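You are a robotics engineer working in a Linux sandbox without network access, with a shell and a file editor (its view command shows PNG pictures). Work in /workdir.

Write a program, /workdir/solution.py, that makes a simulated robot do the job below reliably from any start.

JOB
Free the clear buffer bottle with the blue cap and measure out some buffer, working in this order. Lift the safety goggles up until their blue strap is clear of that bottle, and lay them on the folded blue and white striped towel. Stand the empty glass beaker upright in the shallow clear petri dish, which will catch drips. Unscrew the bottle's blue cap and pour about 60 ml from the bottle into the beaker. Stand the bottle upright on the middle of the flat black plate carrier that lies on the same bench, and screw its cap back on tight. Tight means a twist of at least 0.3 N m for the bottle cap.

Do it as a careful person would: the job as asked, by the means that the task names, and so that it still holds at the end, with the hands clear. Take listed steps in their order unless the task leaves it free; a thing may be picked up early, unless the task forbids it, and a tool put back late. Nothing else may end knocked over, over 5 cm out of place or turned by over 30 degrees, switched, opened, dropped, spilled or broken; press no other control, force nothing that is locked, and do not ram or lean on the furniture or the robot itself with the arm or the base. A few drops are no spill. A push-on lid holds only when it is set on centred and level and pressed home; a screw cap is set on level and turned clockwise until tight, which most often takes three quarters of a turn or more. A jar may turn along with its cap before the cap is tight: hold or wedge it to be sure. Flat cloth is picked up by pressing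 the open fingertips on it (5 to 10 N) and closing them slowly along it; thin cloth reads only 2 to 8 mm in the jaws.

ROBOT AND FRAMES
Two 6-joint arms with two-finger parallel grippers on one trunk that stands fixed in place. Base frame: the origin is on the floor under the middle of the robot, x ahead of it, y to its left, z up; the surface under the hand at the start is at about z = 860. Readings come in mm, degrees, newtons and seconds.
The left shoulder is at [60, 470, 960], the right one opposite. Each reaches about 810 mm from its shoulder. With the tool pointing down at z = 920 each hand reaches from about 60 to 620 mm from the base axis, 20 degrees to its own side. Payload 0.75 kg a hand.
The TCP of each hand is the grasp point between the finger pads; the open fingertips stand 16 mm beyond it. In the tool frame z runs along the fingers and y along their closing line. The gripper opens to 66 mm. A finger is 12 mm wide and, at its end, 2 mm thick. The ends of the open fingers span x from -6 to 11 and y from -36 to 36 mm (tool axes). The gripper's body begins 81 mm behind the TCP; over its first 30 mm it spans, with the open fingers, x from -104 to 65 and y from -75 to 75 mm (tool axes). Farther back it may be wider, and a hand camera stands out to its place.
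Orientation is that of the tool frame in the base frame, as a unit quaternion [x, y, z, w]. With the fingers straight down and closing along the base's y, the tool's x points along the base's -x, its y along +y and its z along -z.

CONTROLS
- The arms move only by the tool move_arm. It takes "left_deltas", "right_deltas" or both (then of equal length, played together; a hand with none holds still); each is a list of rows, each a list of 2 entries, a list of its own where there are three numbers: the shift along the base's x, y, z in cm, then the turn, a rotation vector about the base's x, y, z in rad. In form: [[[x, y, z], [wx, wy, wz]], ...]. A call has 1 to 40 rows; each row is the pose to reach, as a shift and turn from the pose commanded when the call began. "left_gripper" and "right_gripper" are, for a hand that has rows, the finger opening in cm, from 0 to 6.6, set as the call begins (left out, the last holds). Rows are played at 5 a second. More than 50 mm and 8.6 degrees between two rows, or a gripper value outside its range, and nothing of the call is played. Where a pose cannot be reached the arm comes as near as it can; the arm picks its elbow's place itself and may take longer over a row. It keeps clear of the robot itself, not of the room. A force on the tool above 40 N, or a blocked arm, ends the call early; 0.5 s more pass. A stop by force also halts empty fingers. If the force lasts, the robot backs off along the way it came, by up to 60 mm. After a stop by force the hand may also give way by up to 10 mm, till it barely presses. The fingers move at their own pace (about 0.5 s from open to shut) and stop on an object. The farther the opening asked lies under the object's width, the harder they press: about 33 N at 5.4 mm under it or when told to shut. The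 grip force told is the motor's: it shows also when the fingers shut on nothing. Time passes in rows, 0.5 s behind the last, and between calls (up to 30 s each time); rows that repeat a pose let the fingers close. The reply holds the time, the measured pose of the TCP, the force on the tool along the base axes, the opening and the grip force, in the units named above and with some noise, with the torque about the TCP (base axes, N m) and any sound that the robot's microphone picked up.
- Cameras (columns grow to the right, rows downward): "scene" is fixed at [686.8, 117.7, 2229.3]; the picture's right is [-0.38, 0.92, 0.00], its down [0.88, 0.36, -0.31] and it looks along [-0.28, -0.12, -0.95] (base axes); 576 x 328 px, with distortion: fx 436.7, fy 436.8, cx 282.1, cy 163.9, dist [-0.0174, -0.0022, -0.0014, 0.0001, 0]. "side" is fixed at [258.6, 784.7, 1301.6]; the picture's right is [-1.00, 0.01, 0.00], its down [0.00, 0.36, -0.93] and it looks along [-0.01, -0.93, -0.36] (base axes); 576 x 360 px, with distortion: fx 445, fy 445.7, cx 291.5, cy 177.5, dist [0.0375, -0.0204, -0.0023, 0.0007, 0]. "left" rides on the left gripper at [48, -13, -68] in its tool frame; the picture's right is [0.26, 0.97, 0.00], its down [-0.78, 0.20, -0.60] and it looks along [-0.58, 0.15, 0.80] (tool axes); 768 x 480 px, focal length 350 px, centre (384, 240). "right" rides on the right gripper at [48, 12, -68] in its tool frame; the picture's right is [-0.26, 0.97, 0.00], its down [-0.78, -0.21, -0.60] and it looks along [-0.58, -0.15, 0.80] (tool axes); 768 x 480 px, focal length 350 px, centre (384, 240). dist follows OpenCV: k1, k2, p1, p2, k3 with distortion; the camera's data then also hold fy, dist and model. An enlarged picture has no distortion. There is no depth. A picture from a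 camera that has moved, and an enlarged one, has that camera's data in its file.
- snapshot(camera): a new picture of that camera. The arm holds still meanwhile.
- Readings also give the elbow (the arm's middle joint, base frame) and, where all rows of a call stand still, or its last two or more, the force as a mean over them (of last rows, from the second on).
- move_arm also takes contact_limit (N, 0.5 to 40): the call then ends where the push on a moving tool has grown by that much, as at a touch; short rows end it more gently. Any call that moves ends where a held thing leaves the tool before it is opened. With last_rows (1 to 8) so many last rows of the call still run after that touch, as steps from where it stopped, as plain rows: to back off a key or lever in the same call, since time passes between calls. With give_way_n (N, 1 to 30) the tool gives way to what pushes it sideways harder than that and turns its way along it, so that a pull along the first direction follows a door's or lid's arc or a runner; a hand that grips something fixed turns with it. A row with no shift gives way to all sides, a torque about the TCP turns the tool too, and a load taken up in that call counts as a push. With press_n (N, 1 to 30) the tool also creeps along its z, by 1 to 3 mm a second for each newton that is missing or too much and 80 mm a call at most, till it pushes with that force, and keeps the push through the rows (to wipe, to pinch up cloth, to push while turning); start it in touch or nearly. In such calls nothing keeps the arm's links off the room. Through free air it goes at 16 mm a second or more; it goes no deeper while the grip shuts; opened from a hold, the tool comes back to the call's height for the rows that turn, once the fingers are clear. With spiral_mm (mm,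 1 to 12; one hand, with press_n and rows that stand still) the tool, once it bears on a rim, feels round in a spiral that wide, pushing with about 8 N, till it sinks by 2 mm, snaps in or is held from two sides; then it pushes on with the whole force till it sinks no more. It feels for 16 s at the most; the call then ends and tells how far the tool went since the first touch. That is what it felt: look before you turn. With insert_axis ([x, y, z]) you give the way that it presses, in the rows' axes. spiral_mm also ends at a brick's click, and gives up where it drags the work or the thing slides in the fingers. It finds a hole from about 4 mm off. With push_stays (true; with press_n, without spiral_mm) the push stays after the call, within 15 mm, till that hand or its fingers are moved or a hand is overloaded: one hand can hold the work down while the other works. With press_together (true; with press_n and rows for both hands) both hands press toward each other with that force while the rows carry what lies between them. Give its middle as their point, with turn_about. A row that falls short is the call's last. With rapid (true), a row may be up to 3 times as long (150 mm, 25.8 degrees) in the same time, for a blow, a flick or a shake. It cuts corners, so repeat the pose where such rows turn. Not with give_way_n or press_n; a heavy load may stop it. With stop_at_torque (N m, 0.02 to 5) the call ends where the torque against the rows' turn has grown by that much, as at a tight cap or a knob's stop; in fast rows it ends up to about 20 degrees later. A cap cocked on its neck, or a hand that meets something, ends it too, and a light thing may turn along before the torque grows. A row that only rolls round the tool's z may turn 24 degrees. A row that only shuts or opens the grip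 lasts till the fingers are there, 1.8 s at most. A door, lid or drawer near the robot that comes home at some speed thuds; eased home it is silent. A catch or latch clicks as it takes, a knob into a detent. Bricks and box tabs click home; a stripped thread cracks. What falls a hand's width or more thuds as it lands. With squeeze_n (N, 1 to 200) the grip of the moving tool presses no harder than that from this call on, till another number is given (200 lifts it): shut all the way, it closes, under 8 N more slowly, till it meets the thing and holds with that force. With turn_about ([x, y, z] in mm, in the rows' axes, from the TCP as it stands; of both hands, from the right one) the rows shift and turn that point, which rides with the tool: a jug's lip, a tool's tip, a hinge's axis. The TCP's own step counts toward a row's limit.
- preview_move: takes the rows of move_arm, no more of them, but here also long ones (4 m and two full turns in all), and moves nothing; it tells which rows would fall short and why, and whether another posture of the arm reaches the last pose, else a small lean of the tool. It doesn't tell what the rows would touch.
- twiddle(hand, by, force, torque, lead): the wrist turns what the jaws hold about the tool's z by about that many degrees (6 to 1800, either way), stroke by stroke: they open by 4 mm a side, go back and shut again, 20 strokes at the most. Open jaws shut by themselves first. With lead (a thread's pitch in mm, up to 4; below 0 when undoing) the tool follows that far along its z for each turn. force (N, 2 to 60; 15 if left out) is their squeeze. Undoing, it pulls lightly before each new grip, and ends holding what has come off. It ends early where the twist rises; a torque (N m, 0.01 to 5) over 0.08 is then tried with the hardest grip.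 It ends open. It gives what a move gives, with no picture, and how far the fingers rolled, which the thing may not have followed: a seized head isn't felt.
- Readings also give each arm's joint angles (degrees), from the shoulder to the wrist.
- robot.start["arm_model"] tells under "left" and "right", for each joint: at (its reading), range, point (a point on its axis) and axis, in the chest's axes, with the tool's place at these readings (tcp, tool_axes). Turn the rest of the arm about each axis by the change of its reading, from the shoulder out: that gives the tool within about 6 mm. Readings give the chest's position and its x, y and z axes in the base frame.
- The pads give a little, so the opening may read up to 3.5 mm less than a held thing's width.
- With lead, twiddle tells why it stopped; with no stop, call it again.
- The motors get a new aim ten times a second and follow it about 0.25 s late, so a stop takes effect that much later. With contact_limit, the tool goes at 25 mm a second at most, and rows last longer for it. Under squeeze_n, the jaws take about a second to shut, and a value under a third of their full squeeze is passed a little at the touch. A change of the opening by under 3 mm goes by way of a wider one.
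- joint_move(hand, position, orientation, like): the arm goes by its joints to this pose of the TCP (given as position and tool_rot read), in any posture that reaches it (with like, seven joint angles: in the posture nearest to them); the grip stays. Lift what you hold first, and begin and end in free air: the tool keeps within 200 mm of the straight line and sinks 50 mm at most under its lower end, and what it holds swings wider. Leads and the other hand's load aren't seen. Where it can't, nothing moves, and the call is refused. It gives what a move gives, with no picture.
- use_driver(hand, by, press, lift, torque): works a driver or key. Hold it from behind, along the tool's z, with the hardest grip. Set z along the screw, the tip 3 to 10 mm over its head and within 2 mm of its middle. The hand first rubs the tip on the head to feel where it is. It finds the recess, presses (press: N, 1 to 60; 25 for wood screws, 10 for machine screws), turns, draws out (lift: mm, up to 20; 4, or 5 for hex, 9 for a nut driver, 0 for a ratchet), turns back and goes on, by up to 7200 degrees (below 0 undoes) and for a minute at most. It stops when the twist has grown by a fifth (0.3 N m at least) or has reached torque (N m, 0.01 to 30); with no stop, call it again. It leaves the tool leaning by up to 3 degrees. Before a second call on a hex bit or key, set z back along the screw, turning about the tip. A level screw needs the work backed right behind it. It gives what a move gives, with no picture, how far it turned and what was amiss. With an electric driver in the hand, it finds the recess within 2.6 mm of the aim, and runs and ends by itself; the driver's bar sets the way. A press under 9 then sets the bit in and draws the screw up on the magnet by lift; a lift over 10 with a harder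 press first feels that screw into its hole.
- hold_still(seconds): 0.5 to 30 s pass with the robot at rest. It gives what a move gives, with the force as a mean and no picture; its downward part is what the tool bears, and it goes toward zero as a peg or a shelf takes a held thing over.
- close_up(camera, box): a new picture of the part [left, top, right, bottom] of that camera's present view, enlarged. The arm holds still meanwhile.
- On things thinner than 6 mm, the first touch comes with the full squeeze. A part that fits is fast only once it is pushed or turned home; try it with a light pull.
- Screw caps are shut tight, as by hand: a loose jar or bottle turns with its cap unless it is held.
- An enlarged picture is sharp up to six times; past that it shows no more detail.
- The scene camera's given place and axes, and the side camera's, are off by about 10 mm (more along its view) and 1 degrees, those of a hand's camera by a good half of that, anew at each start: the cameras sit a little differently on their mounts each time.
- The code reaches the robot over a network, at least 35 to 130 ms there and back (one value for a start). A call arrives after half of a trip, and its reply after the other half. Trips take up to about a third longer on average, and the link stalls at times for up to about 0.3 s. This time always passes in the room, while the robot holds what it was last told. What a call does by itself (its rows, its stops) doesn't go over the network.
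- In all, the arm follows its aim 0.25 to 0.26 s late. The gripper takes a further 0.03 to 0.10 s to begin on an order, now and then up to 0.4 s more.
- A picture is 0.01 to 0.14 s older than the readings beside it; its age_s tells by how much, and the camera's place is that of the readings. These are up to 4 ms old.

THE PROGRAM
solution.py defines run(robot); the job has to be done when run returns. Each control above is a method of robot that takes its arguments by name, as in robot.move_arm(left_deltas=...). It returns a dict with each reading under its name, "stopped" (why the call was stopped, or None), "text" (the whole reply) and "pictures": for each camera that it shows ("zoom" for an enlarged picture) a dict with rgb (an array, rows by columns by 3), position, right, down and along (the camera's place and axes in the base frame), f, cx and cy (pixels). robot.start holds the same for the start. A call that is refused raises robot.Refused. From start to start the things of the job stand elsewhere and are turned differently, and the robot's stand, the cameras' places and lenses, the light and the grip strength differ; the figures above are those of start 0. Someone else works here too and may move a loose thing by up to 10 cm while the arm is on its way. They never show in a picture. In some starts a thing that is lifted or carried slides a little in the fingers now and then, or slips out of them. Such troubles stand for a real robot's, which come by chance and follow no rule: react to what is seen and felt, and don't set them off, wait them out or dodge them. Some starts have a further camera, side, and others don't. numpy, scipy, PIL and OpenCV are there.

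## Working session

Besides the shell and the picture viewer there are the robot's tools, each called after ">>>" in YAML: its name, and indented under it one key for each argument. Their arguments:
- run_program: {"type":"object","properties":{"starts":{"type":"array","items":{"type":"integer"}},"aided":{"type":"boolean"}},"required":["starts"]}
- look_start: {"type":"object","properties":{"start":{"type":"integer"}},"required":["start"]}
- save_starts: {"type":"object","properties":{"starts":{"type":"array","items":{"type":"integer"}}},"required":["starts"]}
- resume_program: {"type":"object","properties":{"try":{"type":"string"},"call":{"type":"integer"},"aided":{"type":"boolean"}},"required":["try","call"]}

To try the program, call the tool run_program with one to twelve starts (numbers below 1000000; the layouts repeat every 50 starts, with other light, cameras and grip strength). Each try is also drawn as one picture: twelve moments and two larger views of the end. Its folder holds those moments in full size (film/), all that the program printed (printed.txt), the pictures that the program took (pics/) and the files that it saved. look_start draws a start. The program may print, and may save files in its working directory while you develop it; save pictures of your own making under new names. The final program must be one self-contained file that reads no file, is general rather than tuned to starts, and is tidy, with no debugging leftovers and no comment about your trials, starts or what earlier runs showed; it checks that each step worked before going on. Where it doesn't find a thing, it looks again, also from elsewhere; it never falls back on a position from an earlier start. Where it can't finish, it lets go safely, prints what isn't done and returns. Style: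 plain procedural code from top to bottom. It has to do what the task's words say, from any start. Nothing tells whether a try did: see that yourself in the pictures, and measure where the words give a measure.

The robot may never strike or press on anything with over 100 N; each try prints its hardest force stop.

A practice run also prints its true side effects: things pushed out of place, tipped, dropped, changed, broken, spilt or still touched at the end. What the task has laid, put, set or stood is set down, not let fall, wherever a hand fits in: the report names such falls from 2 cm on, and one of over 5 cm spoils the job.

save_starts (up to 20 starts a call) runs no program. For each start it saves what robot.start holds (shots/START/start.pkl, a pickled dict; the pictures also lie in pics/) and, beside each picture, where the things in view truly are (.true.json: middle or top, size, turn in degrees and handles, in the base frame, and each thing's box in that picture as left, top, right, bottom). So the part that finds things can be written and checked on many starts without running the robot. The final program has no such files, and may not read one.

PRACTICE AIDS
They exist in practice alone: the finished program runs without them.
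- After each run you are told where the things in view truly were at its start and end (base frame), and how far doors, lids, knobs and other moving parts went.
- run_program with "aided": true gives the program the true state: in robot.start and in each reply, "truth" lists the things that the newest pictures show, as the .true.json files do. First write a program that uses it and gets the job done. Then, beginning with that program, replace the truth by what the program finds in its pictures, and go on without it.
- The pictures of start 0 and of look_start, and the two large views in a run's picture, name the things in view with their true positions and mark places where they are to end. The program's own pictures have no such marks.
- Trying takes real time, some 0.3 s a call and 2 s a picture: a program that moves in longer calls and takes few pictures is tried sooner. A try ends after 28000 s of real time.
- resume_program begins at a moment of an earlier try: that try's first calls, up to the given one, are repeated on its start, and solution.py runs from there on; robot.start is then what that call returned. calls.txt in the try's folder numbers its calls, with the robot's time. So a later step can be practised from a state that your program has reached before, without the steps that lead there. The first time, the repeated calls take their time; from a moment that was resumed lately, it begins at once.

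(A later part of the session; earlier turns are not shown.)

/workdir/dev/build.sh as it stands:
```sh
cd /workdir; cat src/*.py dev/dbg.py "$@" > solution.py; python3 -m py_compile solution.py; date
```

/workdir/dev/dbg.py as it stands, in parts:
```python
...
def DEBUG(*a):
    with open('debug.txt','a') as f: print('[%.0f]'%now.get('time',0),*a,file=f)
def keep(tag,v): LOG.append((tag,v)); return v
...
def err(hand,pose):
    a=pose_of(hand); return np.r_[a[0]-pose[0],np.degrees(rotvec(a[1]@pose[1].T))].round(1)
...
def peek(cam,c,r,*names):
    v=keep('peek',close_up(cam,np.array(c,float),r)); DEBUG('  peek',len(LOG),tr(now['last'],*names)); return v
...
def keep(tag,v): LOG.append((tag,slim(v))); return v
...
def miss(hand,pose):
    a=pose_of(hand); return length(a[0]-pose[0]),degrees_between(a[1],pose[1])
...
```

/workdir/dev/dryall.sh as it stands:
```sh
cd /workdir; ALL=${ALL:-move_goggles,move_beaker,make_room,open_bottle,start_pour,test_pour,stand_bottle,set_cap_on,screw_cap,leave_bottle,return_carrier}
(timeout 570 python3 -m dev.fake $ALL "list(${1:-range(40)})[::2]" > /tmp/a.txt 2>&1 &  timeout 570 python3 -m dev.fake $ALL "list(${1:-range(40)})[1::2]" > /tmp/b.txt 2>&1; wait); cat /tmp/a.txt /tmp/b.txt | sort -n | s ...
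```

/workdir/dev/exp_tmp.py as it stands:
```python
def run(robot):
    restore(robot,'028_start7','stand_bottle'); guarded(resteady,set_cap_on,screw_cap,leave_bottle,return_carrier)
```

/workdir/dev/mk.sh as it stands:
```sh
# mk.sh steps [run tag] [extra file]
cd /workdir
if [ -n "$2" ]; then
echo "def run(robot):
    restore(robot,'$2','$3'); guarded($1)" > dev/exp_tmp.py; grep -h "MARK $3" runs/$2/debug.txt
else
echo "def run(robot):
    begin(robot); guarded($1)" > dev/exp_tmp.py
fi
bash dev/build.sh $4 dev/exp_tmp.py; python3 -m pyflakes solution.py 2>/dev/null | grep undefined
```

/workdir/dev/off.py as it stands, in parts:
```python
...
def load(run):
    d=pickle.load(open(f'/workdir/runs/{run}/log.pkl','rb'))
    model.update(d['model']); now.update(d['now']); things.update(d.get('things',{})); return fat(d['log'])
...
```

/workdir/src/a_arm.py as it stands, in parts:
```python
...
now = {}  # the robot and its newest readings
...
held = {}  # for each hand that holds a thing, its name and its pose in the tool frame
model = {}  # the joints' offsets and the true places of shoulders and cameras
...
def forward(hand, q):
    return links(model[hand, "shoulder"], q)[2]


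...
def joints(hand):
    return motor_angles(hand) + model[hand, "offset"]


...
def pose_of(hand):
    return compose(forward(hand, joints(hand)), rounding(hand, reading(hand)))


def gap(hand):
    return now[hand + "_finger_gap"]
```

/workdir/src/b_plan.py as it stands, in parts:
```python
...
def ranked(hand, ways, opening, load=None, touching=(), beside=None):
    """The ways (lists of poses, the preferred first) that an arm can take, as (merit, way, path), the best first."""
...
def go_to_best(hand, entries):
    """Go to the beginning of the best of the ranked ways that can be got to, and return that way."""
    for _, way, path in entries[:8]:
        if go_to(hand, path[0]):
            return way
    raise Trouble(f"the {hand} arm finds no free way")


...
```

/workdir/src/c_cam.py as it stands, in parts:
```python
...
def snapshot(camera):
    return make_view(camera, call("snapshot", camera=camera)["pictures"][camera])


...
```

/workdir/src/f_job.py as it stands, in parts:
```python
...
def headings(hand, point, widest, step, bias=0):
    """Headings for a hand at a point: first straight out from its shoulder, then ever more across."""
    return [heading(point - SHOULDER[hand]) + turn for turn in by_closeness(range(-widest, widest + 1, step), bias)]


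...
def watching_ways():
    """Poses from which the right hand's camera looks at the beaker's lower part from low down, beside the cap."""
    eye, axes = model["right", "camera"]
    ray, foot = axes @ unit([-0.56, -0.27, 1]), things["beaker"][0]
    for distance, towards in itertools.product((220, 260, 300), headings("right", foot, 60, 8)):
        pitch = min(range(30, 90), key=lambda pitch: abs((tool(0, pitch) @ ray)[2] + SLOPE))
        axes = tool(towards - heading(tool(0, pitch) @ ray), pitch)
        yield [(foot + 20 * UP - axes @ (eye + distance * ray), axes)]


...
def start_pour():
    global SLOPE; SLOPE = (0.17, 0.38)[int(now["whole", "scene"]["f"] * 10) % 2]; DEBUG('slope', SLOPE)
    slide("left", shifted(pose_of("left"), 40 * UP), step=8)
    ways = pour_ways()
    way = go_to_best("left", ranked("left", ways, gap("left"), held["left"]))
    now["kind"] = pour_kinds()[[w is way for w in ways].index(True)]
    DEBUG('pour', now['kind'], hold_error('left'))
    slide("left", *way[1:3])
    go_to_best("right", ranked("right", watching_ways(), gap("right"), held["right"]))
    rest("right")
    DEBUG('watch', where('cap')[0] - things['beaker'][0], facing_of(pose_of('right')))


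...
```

View /workdir/start0/pics/000_scene.png

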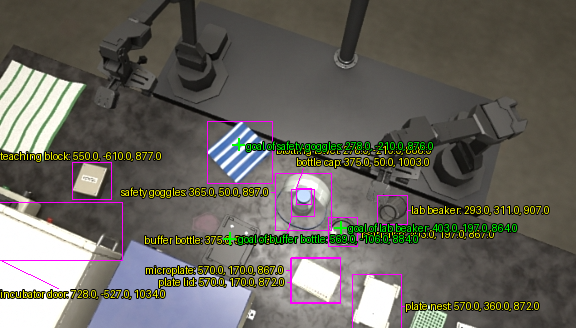

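```bash
cd /workdir && python3 - <<'E'
import re
s=open('src/f_job.py').read()
s=s.replace('itertools.product((220, 260, 300), headings("right", foot, 60, 8))','itertools.product((220, 260, 300, 350, 400, 450), headings("right", foot, 48, 8))')
s=s.replace('way = go_to_best("left", ranked("left", ways, gap("left"), held["left"]))\n    now["kind"]','way = go_to_best("left", ranked("left", ways, gap("left"), held["left"], ["beaker"]))\n    now["kind"]')
open('src/f_job.py','w').write(s)
E
time bash dev/dryall.sh
```

```text
0 7s 280s  goal [-60   0]|bott .76|carr .99|open .41 e.7|star .83|star 1.00|carr .64 e.8|set_ .71|carr .98
1 7s 311s spot [-15   0] goal [-72 -12]|bott .80|make .76|carr .28 e.8|open .50 e.8|star .83 e.9|star .84|carr .59|set_ .45 e.6|carr .64 e.7
2 5s 242s  goal [0 0]|bott .67|open .55|star .83|star .86|carr .51 e.9|set_ .46 e.7
3 7s 298s spot [-15 -30] goal [-24  24]|bott .70|make .77|carr .99|open .43 e.8|star .83|star .67|carr .53 e.7|set_ .57 e.8|carr .66 e.9
4 6s 307s spot [-30 -15] goal [-72 156]|bott .79|make .65|carr .65 e.6|open .43 e.6|star .83|star .80|carr .55 e.8|set_ .45 e.8|carr .02
5 6s 295s  goal [-84  96]|bott 1.00|carr 1.00|open .55 e.9|star .82 e.9|star .93|carr .63 e.7|set_ .70 e.9|carr .91
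6 7s 283s  goal [-36   0]|bott .63|carr .87 e.9|open .47 e.8|star .83|star 1.00|carr .55 e.9|set_ .48 e.9|carr .94
7 6s 294s  goal [-36 108]|bott 1.00|carr 1.00|open .55 e.9|star .83|star .95|carr .64 e.7|set_ .85|carr 1.00
8 6s 289s  goal [-36  48]|bott 1.00|carr 1.00|open .55 e.9|star .83|star .93|carr .61 e.7|set_ .61|carr .98
9 5s 298s  goal [  0 168]|bott .69|carr .81 e.8|open .54 e.7|star .83|star 1.00|carr .40 e.7|set_ .16 e.4|carr .98
10 6s 292s  goal [-108  108]|bott 1.00|carr .95|open .77|star .83|star 1.00|carr .64 e.8|set_ .86|carr .74
11 4s 291s  goal [-48   0]|bott .69|carr .88 e.9|open .57 e.8|star .83|star .99|carr .59 e.8|set_ .47 e.7|carr .96
12 4s 253s  goal [-24   0]|bott 1.00|carr .95|open .77|star .83|star 1.00|carr .51 e.7|set_ .44 e.8
13 4s 296s  goal [-84  96]|bott .85|carr 1.00|open .42 e.6|star .83|star .93|carr .46 e.7|set_ .70 e.9|carr .48 e.7
14 4s 295s  goal [-24 108]|bott 1.00|carr 1.00|open .66|star .80|star .93|carr .63 e.7|set_ .69 e.9|carr 1.00
15 5s 303s spot [ 0 15] goal [-72  72]|bott 1.00|make 1.00|carr 1.00|open .48 e.7|star .83|star .85|carr .63 e.7|set_ .69 e.8|carr .69
16 5s 297s  goal [-36 120]|bott 1.00|carr .98|open .55 e.9|star .83 e.8|star .80|carr .64 e.7|set_ .84 e.9|carr .88
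17 5s 280s  goal [-36  12]|bott 1.00|carr 1.00|open .66 e.8|star .83|star 1.00|carr .62 e.7|set_ .61|carr .85
18 5s 287s  goal [-24  24]|bott 1.00|carr 1.00|open .55 e.9|star .83|star .93|carr .63 e.7|set_ .69 e.9|carr .89
19 5s 293s  goal [-48  48]|bott .96|carr 1.00|open .50 e.7|star .83|star 1.00|carr .64 e.7|set_ .83 e.9|carr .47 e.6
20 4s 292s  goal [-84  36]|bott .65|carr .99|open .35 e.6|star .83|star 1.00|carr .60 e.8|set_ .62 e.9|carr 1.00
21 5s 297s  goal [-48 168]|bott 1.00|carr 1.00|open .52 e.8|star .83|star .93|carr .62 e.8|set_ .62|carr .38 e.9
22 6s 298s spot [-45  30] goal [-120  180]|bott .94|make 1.00|carr .85|open .82|star .83|star 1.00|carr .64 e.7|set_ .85|carr .82
23 4s 290s  goal [-36   0]|bott .69|carr .89 e.9|open .55|star .83|star .87|carr .55|set_ .49 e.9|carr .98
24 5s 288s  goal [-24  12]|bott 1.00|carr 1.00|open .55 e.9|star .83|star .87|carr .64 e.7|set_ .84|carr .89
25 5s 295s  goal [-108   84]|bott 1.00|carr 1.00|open .55 e.9|star .83|star .87|carr .61 e.7|set_ .90|carr .61 e.7
26 5s 300s spot [-60  30] goal [-108   96]|bott .94|make 1.00|carr .93|open .87|star .83|star 1.00|carr .63 e.8|set_ .70|carr .85
27 5s 297s spot [-15   0] goal [-48  48]|bott .80|make .76|carr 1.00|open .50 e.8|star .82 e.9|star .73|carr .49 e.7|set_ .74 e.9|carr .77
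28 5s 313s spot [ 0 45] goal [-144  156]|bott .65|make .79|carr .97|open .34 e.7|star .83|star 1.00|carr .55 e.7|set_ .75|carr .25
29 5s 301s spot [-15   0] goal [-36  72]|bott .80|make .76|carr 1.00|open .50 e.8|star .83|star .87|carr .44 e.7|set_ .66|carr 1.00
30 5s 298s  goal [-84   0]|bott .71|carr .44 e.4|open .53 e.7|star .83|star .80 e.9|carr .56 e.8|set_ .57 e.8|carr .91
31 5s 283s  goal [-36  84]|bott 1.00|carr 1.00|open .66 e.7|star .83|star 1.00|carr .45 e.7|set_ .35 e.5|carr .84
32 4s 240s  goal [0 0]|bott 1.00|open .55 e.9|star .83 e.9|star .93|carr .51 e.7|set_ .57 e.8
33 5s 286s  goal [-48  12]|bott .96|carr 1.00|open .50 e.7|star .83|star 1.00|carr .63 e.7|set_ .69 e.9|carr .74
34 4s 297s  goal [-36 -24]|bott .69|carr .78|open .55|star .83|star 1.00|carr .52 e.7|set_ .45 e.6|carr .41 e.5
35 5s 311s spot [-60  30] goal [-120  168]|bott .81 e.9|make .92|carr .90|open .61 e.9|star .83|star 1.00|carr .44 e.7|set_ .29 e.5|carr .93
36 5s 304s spot [-15 -30] goal [-48  84]|bott .70|make .77|carr .85 e.8|open .43 e.8|star .83|star .73|carr .54 e.8|set_ .56 e.8|carr .45
37 5s 295s  goal [-60 192]|bott 1.00|carr .98|open .77|star .83|star 1.00|carr .52 e.7|set_ .44 e.8|carr 1.00
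38 3s 245s spot [-15   0] goal [0 0]|bott .33|make .40|open .06 e.1|star .80 e.9|star 1.00|carr .47 e.7|set_ .42 e.8
39 5s 285s  goal [-24  24]|bott 1.00|carr 1.00|open .66|star .83 e.9|star .93|carr .63 e.7|set_ .69|carr 1.00
real	1m44.763s
user	3m24.556s
sys	0m0.578s
```

```bash
cd /workdir && bash dev/mk.sh prepare,move_goggles,move_beaker,make_room,open_bottle,start_pour,test_pour,stand_bottle,set_cap_on,screw_cap,leave_bottle,return_carrier
```

```text
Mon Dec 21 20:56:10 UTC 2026
```

>>> run_program:
  starts: [5]
  aided: true

```text
start 5: the program ran to its end; ended at 650 s after 364 calls; force stops 0; side effects: none; picture: runs/035_start5/film.png
truly, at the start (base frame, mm): safety goggles middle [365.0, 50.0, 897.0], turned -90.0 degrees; blotting towel top [343.0, -152.0, 876.0], turned 87.0 degrees; lab beaker middle [263.0, 245.0, 907.0], turned 165.0 degrees; petri dish top [384.0, 271.0, 864.0], turned 120.0 degrees; buffer bottle middle [375.0, 50.0, 934.0], turned -90.0 degrees; bench carrier top [597.0, -204.0, 884.0], turned 3.0 degrees; bottle cap middle [375.0, 50.0, 1003.0], turned -90.0 degrees; blotting towel middle [343.0, -152.0, 868.0], turned 87.0 degrees; petri dish middle [384.0, 271.0, 867.0], turned 120.0 degrees; plate lid middle [570.0, 170.0, 872.0], turned -6.0 degrees; microplate middle [570.0, 170.0, 867.0], turned -6.0 degrees; plate nest middle [570.0, 360.0, 872.0], turned -90.0 degrees; plate carrier middle [597.0, -199.0, 875.0], turned 3.0 degrees
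truly, at the end (base frame, mm): safety goggles middle [331.0, -148.0, 914.0], turned -89.0 degrees; blotting towel top [343.0, -152.0, 876.0], turned 87.0 degrees; lab beaker middle [385.0, 272.0, 911.0], turned -173.0 degrees; petri dish top [384.0, 271.0, 864.0], turned 120.0 degrees; buffer bottle middle [589.0, -213.0, 958.0], turned -115.0 degrees; bench carrier top [598.0, -206.0, 884.0], turned -7.0 degrees
truly, parts that move: barcode scan key slides from 0 (shut) to 3 (open) mm: -0 at the start, -0 to -0 on the way, -0 at the end; dispenser wash key slides from 0 (shut) to 3 (open) mm: -0 at the start, -0 to -0 on the way, -0 at the end; bench plate reader open key slides from 0 (shut) to 3 (open) mm: -0 at the start, -0 to -0 on the way, -0 at the end; bench plate reader read key slides from 0 (shut) to 3 (open) mm: -0 at the start, -0 to -0 on the way, -0 at the end; bench plate reader tray slides from 0 (shut) to 190 (open) mm: 0 at the start, 0 to 0 on the way, 0 at the end; dispenser fill key slides from 0 (shut) to 3 (open) mm: -0 at the start, -0 to -0 on the way, -0 at the end; incubator door turns from 0 (shut) to 115 (open) degrees: 0 at the start, 0 to 0 on the way, 0 at the end
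```

```bash
cd /workdir && cut -c1-230 runs/035_start5/debug.txt | grep -v "^ " | grep -v "cal \|cpu"
```

```text
[58] shared [np.int64(1823), np.int64(391), np.int64(329)]
[58] locate bottle 0.86 [376.49  45.93 860.  ] 0.0 ['scene', 'scene', 'scene'] true ([375.0, 50.0, 934.0], -90.0, 0)
[58] locate dish 0.83 [384.91 268.17 860.  ] 0.0 ['scene', 'scene', 'scene'] true None
[58] locate beaker 0.65 [262.85 241.04 860.  ] 0.0 ['scene', 'scene', 'scene'] true ([263.0, 245.0, 907.0], 165.0, 0)
[58] locate carrier 0.82 [ 598.4  -208.16  860.  ] 93.0 ['scene', 'scene', 'scene'] true ([597.0, -204.0, 884.0], 3.0, None)
[58] locate goggles 0.73 [365.76  45.85 860.  ] 359.0 ['scene', 'scene', 'scene'] true ([365.0, 50.0, 897.0], -90.0, 1)
[58] locate towel 0.99 [ 346.12 -155.8   860.  ] -3.012787342071533 ['scene', 'scene', 'scene'] true None
[58] MARK prepare call 57
[82] empty gap 0.0
[90] MISS right (7.033888242067048, 9.076221687773923) [ 62.55  21.3   64.6  -28.21  72.52  54.99]
[90] locate goggles 0.89 [366.13  46.83 860.  ] -1.0 ['right', 'scene'] true ([365.0, 50.0, 897.0], -90.0, 1)
[99] take goggles 3.3 [ 2.   0.9 11.5  1.5 -1.1 -0.6] true-model [0.  0.4 8. ] tilt true 12 model 0.0
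[104] locate towel 0.87 [ 346.27 -156.22  860.  ] -3.3664605617523193 ['scene'] true ([343.0, -152.0, 868.0], 87.0, 0)
[110] SLID goggles [-3. -1.  2.] tilt off -4 z 1158.0 gap 2.3
[115] SLID goggles [ 4.  0. -1.] tilt off 2 z 954.0 gap 2.3
[119] SLID goggles [-2.  0. -3.] tilt off 3 z 913.0 gap 2.3
[119] over [ 0.3  0.3  4.3  0.3 -0.2 -0.2] true-model [-17.9  -1.2  -4.7] tilt true 3 model 0.3
[120] SLID goggles [-4. -0. -4.] tilt off 7 z 914.0 gap 2.3
[120] down [-0.1 -0.6 -0.1  0.2  0.1 -0.4] true-model [-16.8  -1.3   0.9] tilt true 7 model 0.2
[130] locate goggles 0.48 [ 353.49 -153.8   876.  ] 264.0 ['scene'] true ([331.0, -148.0, 914.0], -89.0, 1)
[130] locate goggles 0.57 [ 332.55 -151.8   876.  ] -3.0 ['scene'] true ([331.0, -148.0, 914.0], -89.0, 1)
[130] locate towel 0.76 [ 358.56 -157.91  860.  ] -2.2906100749969482 ['scene'] true None
[130] locate towel 0.76 [ 360.27 -157.22  860.  ] -90.0 ['scene'] true None
[130] MARK move_goggles call 84
[138] locate beaker 0.13 [269.16 247.1  860.  ] 0.0 ['left', 'scene'] true ([283.0, 154.0, 907.0], 165.0, 0)
[138] locate beaker 0.67 [283.6  149.42 860.  ] 0.0 ['left', 'scene'] true ([283.0, 154.0, 907.0], 165.0, 0)
[140] locate beaker 0.71 [283.8 151.  860. ] 0.0 ['left', 'scene'] true ([283.0, 154.0, 907.0], 165.0, 0)
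[148] take beaker 3.5 [-0.3  0.1  0.7  0.2 -0.1 -0. ] true-model [-0.6  2.1  0.5] tilt true 1 model 0.0
[152] locate dish 0.9 [385.61 266.72 860.  ] 0.0 ['left', 'scene'] true ([384.0, 271.0, 867.0], 120.0, 0)
[159] over [ 0.9  0.6  3.4 -0.1 -0.1  0.1] true-model [-0.5  2.7  1.1] tilt true 1 model 0.2
[160] down [-0.8  0.8 -0.7  0.1  0.2  0.1] true-model [-0.6  3.4  1.1] tilt true 1 model 0.2
[169] locate beaker 0.72 [384.76 265.33 864.  ] 0.0 ['scene'] true ([385.0, 272.0, 911.0], -173.0, 0)
[169] locate dish 0.66 [384.44 269.39 860.  ] 0.0 ['scene'] true None
[169] placed 4.074125410013436 [('lab beaker', [385.0, 272.0, 911.0], -173.0, 0, [864.0, 959.0])]
[169] MARK move_beaker call 114
[169] locate bottle 0.86 [376.21  46.13 860.  ] 0.0 ['scene', 'scene', 'scene'] true ([375.0, 50.0, 934.0], -90.0, 0)
[169] locate carrier 0.82 [ 598.4  -208.15  860.  ] 93.0 ['scene', 'scene', 'scene'] true ([597.0, -204.0, 884.0], 3.0, None)
[169] places [0. 0. 0.] [-48. 132.   0.] 54.78140247763891
[193] locate bottle 0.91 [376.08  46.14 860.  ] 0.0 ['scene'] true ([375.0, 50.0, 934.0], -90.0, 0)
[200] take bottle 59.2 [-1.7  0.   0.7 -0.4 -0.1 -0.2] true-model [-3.   2.7 -0. ] tilt true 0 model 0.0
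[208] locate carrier 0.92 [ 598.5  -208.32  860.  ] 93.0 ['scene'] true ([597.0, -204.0, 884.0], 3.0, None)
[218] pressed [ 0.  -1.3  0.4 -0.1  0.  -0.3] [-8.7, -7.8, 21.5] ([598.0, -203.0, 884.0], 4.0, None)
[226] dragged [ 2.8 -1.3  0.6 -0.  -0.1 -0.2] [-7.4, -15.2, 18.1] ([556.0, -74.0, 884.0], 4.0, None)
[237] locate carrier 0.92 [557.65 -77.7  860.  ] 94.0 ['scene'] true ([556.0, -73.0, 884.0], 4.0, None)
[237] MARK make_room call 151
[239] sight bottle 0.96 [-2.16 -0.8   0.  ] [372.44  45.25 860.  ] ([372.0, 48.0, 934.0], -91.0, 1)
[256] stroke 48 [-0.1 -0.5  1.4 -0.5  0.3 -0.5] [-17.4, -13.5, -2.7] cap-b [-2.  1. 70.] 47 tilt 1 1 b [372.0, 48.0, 934.0] -92
[266] stroke 96 [ 1.7 -0.5  1.5 -0.4  0.2 -0.7] [-16.9, -14.0, -2.0] cap-b [-1.  0. 71.] 95 tilt 1 1 b [372.0, 49.0, 934.0] -92
[276] stroke 144 [ 2.2 -0.7  0.1  0.5  0.3 -0. ] [-17.4, -14.5, -1.8] cap-b [-1.  1. 72.] 144 tilt 1 1 b [373.0, 49.0, 934.0] -92
[286] stroke 192 [ 2.5 -0.7 -0.2 -0.5  0.3 -1.1] [-16.7, -14.5, -0.1] cap-b [-1.  1. 72.] 191 tilt 1 1 b [374.0, 50.0, 934.0] -92
[296] stroke 240 [ 2.9 -1.1  1.3 -0.4  0.3 -1. ] [-17.0, -15.8, -0.4] cap-b [ 0.  1. 72.] 238 tilt 1 1 b [374.0, 50.0, 934.0] -92
[306] stroke 288 [ 1.6 -1.4  2.4 -0.6 -0.3 -0.6] [-15.3, -14.6, 0.1] cap-b [ 0.  1. 73.] 285 tilt 0 1 b [374.0, 50.0, 934.0] -92
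[308] pull [  0.18   0.13 142.09] [-15.6, -13.8, -3.6]
[319] stroke 336 [ 1.1 -1.1  0.9 -0.2 -0.5 -0.6] [-14.9, -12.6, -4.0] cap-b [-1.  0. 75.] 333 tilt 0 1 b [374.0, 50.0, 934.0] -92
[320] pull [  1.64  -0.8  145.57] [-17.1, -12.3, -3.4]
[322] cap true-model [-1.7  5.4  1.7] tilt true 1 model 1.2
[334] MARK open_bottle call 202
[334] slope 0.17
[344] pour (-42.22034042566656, -1) true-model [-0.9  4.3  0.3] tilt true 0 model 0.3
[356] SLID cap [-6.  3.  3.] tilt off -1 z 1036.0 gap 39.8
[361] watch [ -91.78 -108.79   32.89] -260.1476606743104
[361] MARK start_pour call 210
[369] tilt [-0.5 -0.4 -0. ] [297.52  64.11 906.36] true-model [-1.3  4.3  3. ] tilt true 60 model 60.3
[374] tilt [-0.2 -0.9  0.1] [297.55  64.19 906.55] true-model [-0.8  4.4  2.5] tilt true 68 model 67.8
[379] tilt [-0.1 -0.4 -0.2] [297.5   64.29 906.84] true-model [-1.2  3.6  3.4] tilt true 73 model 73.5
[384] tilt [ 0.  -0.3  0.5] [297.49  64.39 906.93] true-model [-1.4  3.4  2.5] tilt true 78 model 77.7
[388] tilt [-0.6 -0.7  0.7] [297.47  64.38 907.03] true-model [-0.9  3.7  3.2] tilt true 80 model 79.7
[393] tilt [-0.2  0.3  0.8] [297.69  64.4  906.96] true-model [-1.3  3.7  3. ] tilt true 81 model 81.3
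[398] tilt [-1.  -0.4 -0.3] [297.67  64.4  907.06] true-model [-1.7  3.3  3. ] tilt true 82 model 82.5
[402] tilt [-0.9 -0.3 -0. ] [297.66  64.4  907.16] true-model [-1.8  3.1  2.6] tilt true 84 model 83.7
[407] tilt [-1.  -0.2  0.3] [297.66  64.4  907.16] true-model [-1.7  4.   3.2] tilt true 85 model 84.9
[413] tilt [-0.6  0.   0.8] [297.64  64.4  907.25] true-model [-1.3  3.9  2.2] tilt true 61 model 61.5
[422] SLID cap [ 3.  3. -2.] tilt off 0 z 1111.0 gap 39.8
[426] SLID cap [ 3. -4. -2.] tilt off 0 z 1158.0 gap 39.8
[430] MARK test_pour call 246
[437] locate carrier 0.87 [557.8  -78.01 860.  ] 94.0 ['scene'] true ([556.0, -73.0, 884.0], 4.0, None)
[443] over [ 0.2  0.3  5.8 -0.4 -0.3  0.2] true-model [-1.   3.8  0.4] tilt true 1 model 0.5
[444] down [-0.7  0.  -0.5 -0.1  0.  -0.2] true-model [-0.2  3.9  0.5] tilt true 0 model 0.1
[450] take bottle 58.6 [-0.1 -0.2  0.5 -0.1 -0.1 -0. ] true-model [-2.   3.2 -0. ] tilt true 0 model 0.0
[451] sight collar 0.97 [-0.37 -1.06  0.  ] [556.43 -79.27 884.  ] ([555.0, -75.0, 958.0], -99.0, 0)
[451] MARK stand_bottle call 259
[451] cap in hand 0.81 [-1.7 -0.8 -0.4] 0 true-model [-1.2  4.7 -1. ] tilt true 53 model 53.1
[462] SLID cap [-7.  3.  2.] tilt off 0 z 1068.0 gap 39.7
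[464] cap in hand 0.78 [-0.5  0.   0.5] 0 true-model [-2.3  4.1  0.3] tilt true 1 model 1.2
[466] sight cap 0.93 [-0.13 -0.87  0.  ] [ 556.11  -80.78 1033.93] ([554.0, -77.0, 1042.0], -157.0, 0)
[468] over neck [0. 0. 0.] [ -0.07  -0.02 153.46] cap-b [ 0.  0. 87.] 302 tilt 0 0 b [555.0, -75.0, 958.0] -99
[470]   on neck [  0.66  -0.39 138.62] cap-b [ 0.  0. 73.] 302 tilt 0 0 b [555.0, -75.0, 958.0] -99 [3.3, 1.2, 6.4]
[471]   in neck [  0.54  -0.39 138.56] cap-b [-1.  0. 73.] 302 tilt 0 0 b [555.0, -75.0, 958.0] -99 [19.1, 7.2, 6.9]
[471] MARK set_cap_on call 268
[475] screw 36 [-0.3 -0.3  0.5  0.2 -0.  -0. ] [-0.02, 0.19, 0.06] [0.17, 0.07, 0.13] cap-b [-1.  0. 72.] 266 tilt 0 0 b [555.0, -75.0, 958.0] -99
[485] screw 72 [-1.  -0.2 -2.1 -0.2  0.4  0.2] [-0.09, 0.04, 0.08] [0.24, 0.11, 0.01] cap-b [-1.  0. 72.] 231 tilt 0 0 b [555.0, -76.0, 958.0] -99
[498] screw 107 [-1.6 -1.1 -2.9 -0.2  0.4  0.4] [0.02, -0.13, 0.05] [0.07, 0.03, -0.01] cap-b [ 0.  0. 71.] 195 tilt 0 0 b [554.0, -76.0, 958.0] -99
[509] screw 143 [-0.8 -0.2  0.6  0.2 -0.1  0.5] [-0.32, 0.24, 0.11] [0.14, 0.06, -0.04] cap-b [-1.  0. 71.] 161 tilt 0 0 b [554.0, -76.0, 958.0] -100
[520] screw 179 [-1.  -1.1  2.   0.3 -0.3  0.2] [-0.4, 0.2, 0.08] [0.09, 0.01, -0.25] cap-b [-1. -1. 71.] 123 tilt 1 1 b [553.0, -77.0, 958.0] -99
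[532] screw 215 [-1.1 -0.7  0.8  0.4 -0.2  0. ] [0.0, 0.01, 0.05] [0.12, 0.01, -0.09] cap-b [ 0. -1. 70.] 88 tilt 1 0 b [551.0, -78.0, 958.0] -100
[542] screw 251 [-1.3 -0.5  1.8  0.1 -0.3  0.3] [-0.01, -0.04, 0.28] [0.15, 0.04, -0.14] cap-b [-1.  0. 70.] 53 tilt 0 0 b [551.0, -79.0, 958.0] -100
[551] STOP move_arm stopped in row 12 (right hand): the torque grew by the amount asked; the commanded pose is now the measured one
[551] MISS right (2.6860828838883677, 13.021058553016216) [38.04 21.28 81.45  0.33 22.24 -0.42]
[551] screw 274 [-2.1 -1.5  0.5 -0.6 -0.6 13. ] [-0.1, -0.32, -0.55] [0.04, 0.04, 0.12] cap-b [-1.  0. 70.] 33 tilt 1 1 b [549.0, -80.0, 958.0] -101
[558] STOP move_arm stopped in row 3 (right hand): the torque grew by the amount asked; the commanded pose is now the measured one
[558] MISS right (2.3336768021485157, 33.943603111062544) [38.05 20.8  82.27  0.31 21.91 -0.4 ]
[558] screw 276 [-0.3 -2.3  0.1 -1.1 -0.9 33.9] [-0.14, -0.29, -0.74] [0.14, -0.02, 0.42] cap-b [-2.  0. 69.] 33 tilt 2 2 b [548.0, -81.0, 959.0] -101
[568] MARK screw_cap call 321
[584] locate bottle 0.83 [548.79 -87.67 884.  ] 0.0 ['scene'] true ([547.0, -83.0, 958.0], -103.0, 0)
[584] MARK leave_bottle call 328
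[592] locate carrier 0.91 [557.48 -77.77 860.  ] 94.0 ['scene'] true ([556.0, -74.0, 884.0], 4.0, None)
[602] pressed [-0.2 -1.1  0.9 -0.3  0.1  0.2] [12.6, 4.0, 12.5] ([556.0, -74.0, 884.0], 4.0, None)
[610] dragged [ 0.1  0.3  0.8 -0.8 -0.   0.7] [-16.1, 6.3, 18.0] ([609.0, -194.0, 884.0], -7.0, None)
[619] locate carrier 0.9 [ 609.76 -199.01  860.  ] 83.0 ['scene'] true ([609.0, -195.0, 884.0], -7.0, None)
[619] locate carrier 0.81 [ 609.83 -198.81  860.  ] 83.0 ['scene'] true ([609.0, -195.0, 884.0], -7.0, None)
[630] locate carrier 0.9 [ 609.75 -198.99  860.  ] 83.0 ['scene'] true ([609.0, -195.0, 884.0], -7.0, None)
[639] pressed [-0.2 -0.7  0.6 -0.6 -0.6  1. ] [-15.6, -0.6, 17.5] ([609.0, -195.0, 884.0], -7.0, None)
[641] dragged [-0.4 -2.9  1.  -1.  -0.5  0.6] [18.5, 6.6, 13.3] ([598.0, -206.0, 884.0], -7.0, None)
[649] locate carrier 0.91 [ 599.08 -210.63  860.  ] 83.0 ['scene'] true ([598.0, -206.0, 884.0], -7.0, None)
[649] locate bottle 0.89 [ 589.9 -217.6  884. ] 0.0 ['scene'] true ([589.0, -213.0, 958.0], -115.0, 0)
[649] end 11.52607537663779 ([589.0, -213.0, 958.0], -115.0, 0) ([598.0, -206.0, 884.0], -7.0, None)
[649] MARK return_carrier call 364
```

View /workdir/runs/035_start5/film.png

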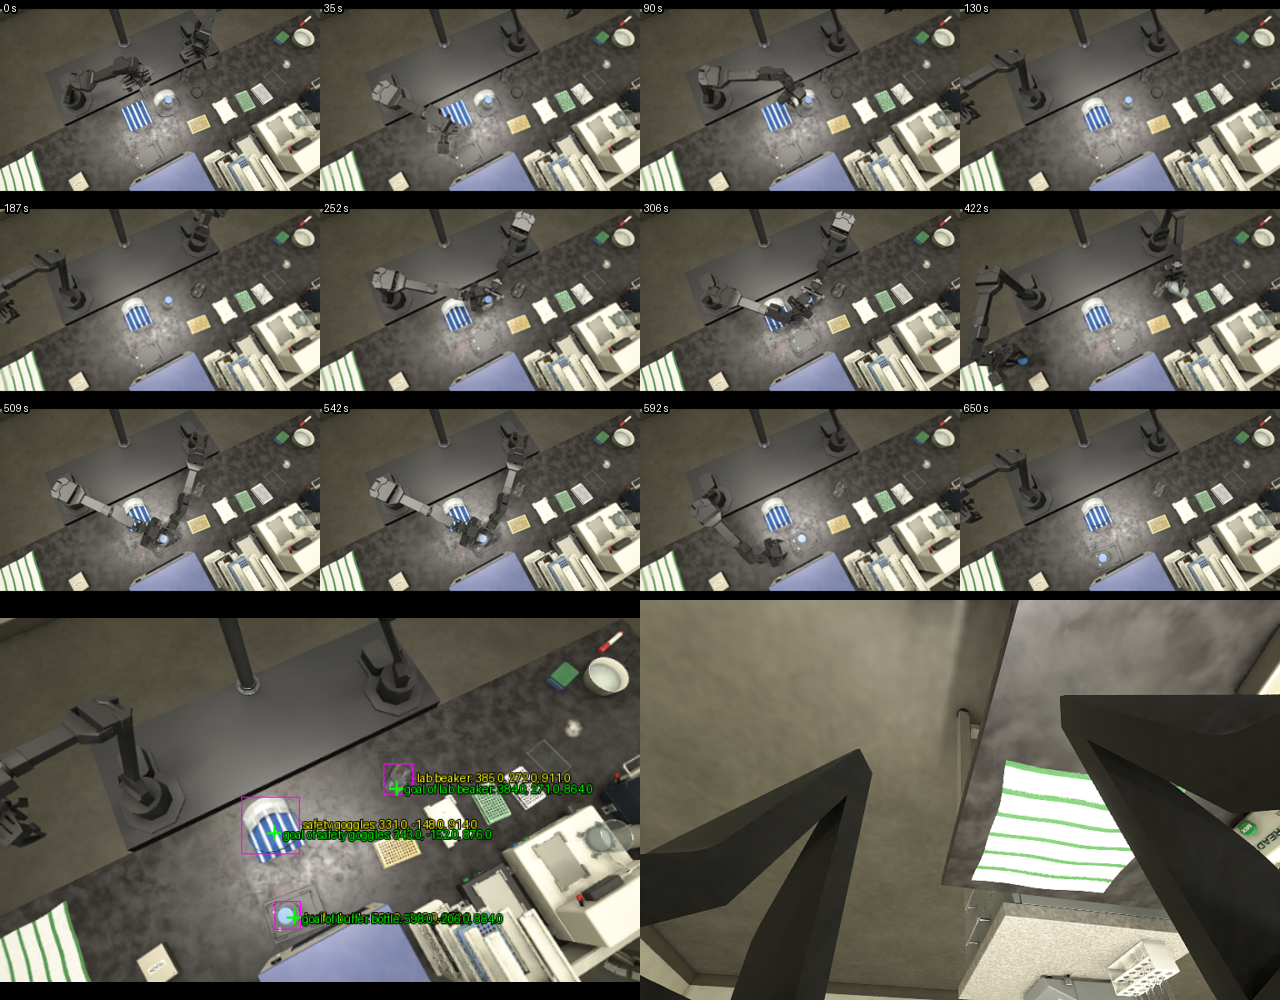

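```bash
cd /workdir && sed -n 57,72p runs/035_start5/calls.txt | cut -c1-330; ls runs/035_start5/ runs/035_start5/pics | head -80; python3 - <<'E'
from dev.off import *
L=load('035_start5'); print([t for t,v in L])
n,views,foot,z=[v for t,v in L if t=='look'][0]
cv2.imwrite('/tmp/m.png',np.hstack([cv2.resize(bgr(v),(768,480)) for v in views]))
print({k:np.degrees(v) for k,v in model.items() if k[1]=='offset'})
E
```

```text
57 67.4 s close_up
58 80.8 s move_arm
59 82.4 s move_arm
60 90.0 s move_arm
61 90.1 s snapshot
62 90.2 s close_up
63 93.4 s move_arm
64 94.8 s move_arm
65 96.1 s move_arm
66 98.1 s move_arm
67 99.4 s move_arm
68 103.6 s move_arm
69 103.6 s close_up
70 105.2 s move_arm
71 109.5 s move_arm
72 114.9 s move_arm
runs/035_start5/:
calls.txt
debug.txt
film
film.png
log.pkl
pics
printed.txt
solution.py

runs/035_start5/pics:
000_left.json
000_left.png
000_right.json
000_right.png
000_scene.json
000_scene.png
000_side.json
000_side.png
005_left.json
005_left.png
008_left.json
008_left.png
012_left.json
012_left.png
015_left.json
015_left.png
019_left.json
019_left.png
022_left.json
022_left.png
026_left.json
026_left.png
029_left.json
029_left.png
034_right.json
034_right.png
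038_right.json
038_right.png
041_right.json
041_right.png
045_right.json
045_right.png
048_right.json
048_right.png
052_right.json
052_right.png
055_right.json
055_right.png
059_right.json
059_right.png
061_zoom.json
061_zoom.png
062_zoom.json
062_zoom.png
063_zoom.json
063_zoom.png
064_zoom.json
064_zoom.png
066_zoom.json
066_zoom.png
067_zoom.json
067_zoom.png
073_right.json
073_right.png
074_zoom.json
074_zoom.png
083_zoom.json
083_zoom.png
099_zoom.json
099_zoom.png
100_zoom.json
100_zoom.png
101_zoom.json
101_zoom.png
102_zoom.json
102_zoom.png
106_left.json
106_left.png
107_zoom.json
['look', 'look', 'look', 'look', 'look', 'look', 'look', 'look', 'look', 'look', 'beaker', 'look', 'look', 'look', 'look', 'look', 'sight', 'whole', 'pour', 'pour', 'pour', 'pour', 'pour', 'pour', 'pour', 'pour', 'pour', 'pour', 'look', 'sight', 'cap', 'cap', 'sight', 'look', 'look', 'look', 'look', 'look', 'look', 'look']
{('left', 'offset'): array([ 1.07,  0.15, -0.4 , -3.66,  0.1 , -1.58]), ('right', 'offset'): array([ 1.32,  0.11, -0.33, -4.34, -0.51, -5.8 ])}
```

View /tmp/m.png

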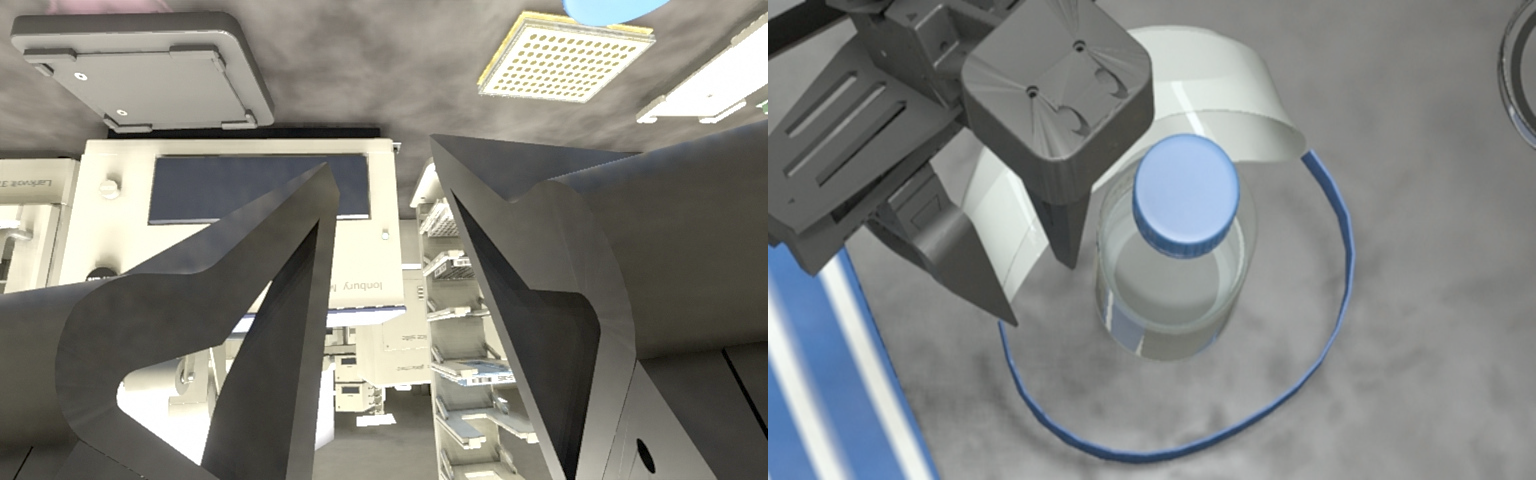

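```bash
cd /workdir && cat > dev/exp17.py <<'E'
_play17=play
def play(hand,path,push=None,**o):
    r=_play17(hand,path,push,**o)
    DEBUG('play',hand,len(path),err(hand,forward(hand,path[-1])),np.degrees(joints(hand)-path[-1]).round(1),now[hand+'_force'], now['last']['text'][:0] if miss(hand,forward(hand,path[-1]))[0]<5 else now['last']['text'][:200])
    if hand=='right' and pose_of(hand)[0][2]<960 and 'right' not in held:
        peek('scene',pose_of(hand)[0],70,'safety goggles'); keep('peek',snapshot('right'))
    return r
E
bash dev/mk.sh move_goggles 035_start5 prepare dev/exp17.py
```

```text
[58] MARK prepare call 57
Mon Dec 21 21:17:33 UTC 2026
```

>>> resume_program:
  try: "035_start5"
  call: 57
  aided: true

```text
start 5: the program ran to its end; ended at 121 s after 37 calls; force stops 0; side effects: none; picture: runs/036_start5/film.png
truly, at the start (base frame, mm): safety goggles middle [365.0, 50.0, 897.0], turned -90.0 degrees; blotting towel top [343.0, -152.0, 876.0], turned 87.0 degrees; lab beaker middle [263.0, 245.0, 907.0], turned 165.0 degrees; petri dish top [384.0, 271.0, 864.0], turned 120.0 degrees; buffer bottle middle [375.0, 50.0, 934.0], turned -90.0 degrees; bench carrier top [597.0, -204.0, 884.0], turned 3.0 degrees; bottle cap middle [375.0, 50.0, 1003.0], turned -90.0 degrees; blotting towel middle [343.0, -152.0, 868.0], turned 87.0 degrees; petri dish middle [384.0, 271.0, 867.0], turned 120.0 degrees; plate lid middle [570.0, 170.0, 872.0], turned -6.0 degrees; microplate middle [570.0, 170.0, 867.0], turned -6.0 degrees; plate nest middle [570.0, 360.0, 872.0], turned -90.0 degrees; plate carrier middle [597.0, -199.0, 875.0], turned 3.0 degrees
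truly, at the end (base frame, mm): safety goggles middle [330.0, -149.0, 914.0], turned -88.0 degrees; blotting towel top [343.0, -152.0, 876.0], turned 87.0 degrees; lab beaker middle [263.0, 245.0, 907.0], turned 165.0 degrees; petri dish top [384.0, 271.0, 864.0], turned 120.0 degrees; buffer bottle middle [375.0, 50.0, 934.0], turned -90.0 degrees; bench carrier top [597.0, -204.0, 884.0], turned 3.0 degrees
truly, parts that move: barcode scan key slides from 0 (shut) to 3 (open) mm: -0 at the start, -0 to -0 on the way, -0 at the end; dispenser wash key slides from 0 (shut) to 3 (open) mm: -0 at the start, -0 to -0 on the way, -0 at the end; bench plate reader open key slides from 0 (shut) to 3 (open) mm: -0 at the start, -0 to -0 on the way, -0 at the end; bench plate reader read key slides from 0 (shut) to 3 (open) mm: -0 at the start, -0 to -0 on the way, -0 at the end; bench plate reader tray slides from 0 (shut) to 190 (open) mm: 0 at the start, 0 to 0 on the way, 0 at the end; dispenser fill key slides from 0 (shut) to 3 (open) mm: -0 at the start, -0 to -0 on the way, -0 at the end; incubator door turns from 0 (shut) to 115 (open) degrees: 0 at the start, 0 to 0 on the way, 0 at the end; incubator heat key slides from 0 (shut) to 3 (open) mm: -0 at the start, -0 to -0 on the way, -0 at the end
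```

```bash
cd /workdir && cut -c1-330 runs/036_start5/debug.txt | head -30; python3 -m dev.v9 036_start5 peek "range(6)"
```

```text
[70] empty gap 0.1
[78] MISS right (6.089211982952008, 9.127330519583667) [ 62.55  21.3   64.6  -28.21  72.52  54.99]
[78] play right 33 [ 1.   4.6  3.8 -5.2 -4.4  6.1] [ 1.4  0.5 -0.1 -4.1 -0.6 -5.9] [-7.9, -14.5, -5.6] time: 77.6
left_position: [150.7, 655.1, 1155.2]
left_tool_rot: [-0.53, 0.848, -0.003, -0.008]
left_force: [1.2, 1.2, -0.1]
left_torque: [-0.04, -0.03, -0.01]
left_finger_gap: 0.1
left_finger_force: 2
[78] locate goggles 0.89 [365.98  46.48 860.  ] -1.0 ['right', 'scene'] true ([365.0, 50.0, 897.0], -90.0, 1)
[81] play right 9 [ 1.5 -0.2 -2.2 -0.4 -0.1 -0.3] [-0.1  0.6 -0.5 -0.1  0.3  0. ] [-0.3, 2.1, 5.7] 
[81]   peek 2 [('safety goggles', [365.0, 50.0, 897.0], -90.0, 1, [859.0, 936.0])]
[83] play right 3 [-1.2  2.2  1.1  0.2  0.1 -0. ] [ 0.2  0.2 -0.5  0.3  0.2 -0.1] [2.1, 2.3, 6.0] 
[83]   peek 4 [('safety goggles', [365.0, 50.0, 897.0], -90.0, 1, [859.0, 936.0])]
[85] play right 4 [ 2.2  1.   7.6  1.  -0.7 -0.3] [-0.1 -0.6 -0.1 -0.4 -0.4  0.6] [1.4, 6.5, 11.4] time: 84.6
left_position: [150.6, 655.1, 1155.4]
left_tool_rot: [-0.53, 0.848, -0.002, -0.007]
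left_force: [1.1, 0.7, 0.6]
left_torque: [-0.04, -0.01, 0.01]
left_finger_gap: 0.1
left_finger_force: 25.
[85]   peek 6 [('safety goggles', [367.0, 51.0, 898.0], -90.0, 2, [857.0, 939.0])]
[87] play right 6 [ 2.9  1.6 15.2  1.9 -1.  -0.3] [-0.1 -1.4 -0.  -0.4 -0.4  0.7] [3.6, 2.7, 19.1] time: 86.7
left_position: [150.6, 655.0, 1155.5]
left_tool_rot: [-0.53, 0.848, -0.002, -0.007]
left_force: [0.8, 0.9, -0.2]
left_torque: [-0.07, -0.01, 0.01]
left_finger_gap: 0.1
left_finger_force: 25
[87]   peek 8 [('safety goggles', [367.0, 52.0, 898.0], -90.0, 2, [857.0, 940.0])]
```

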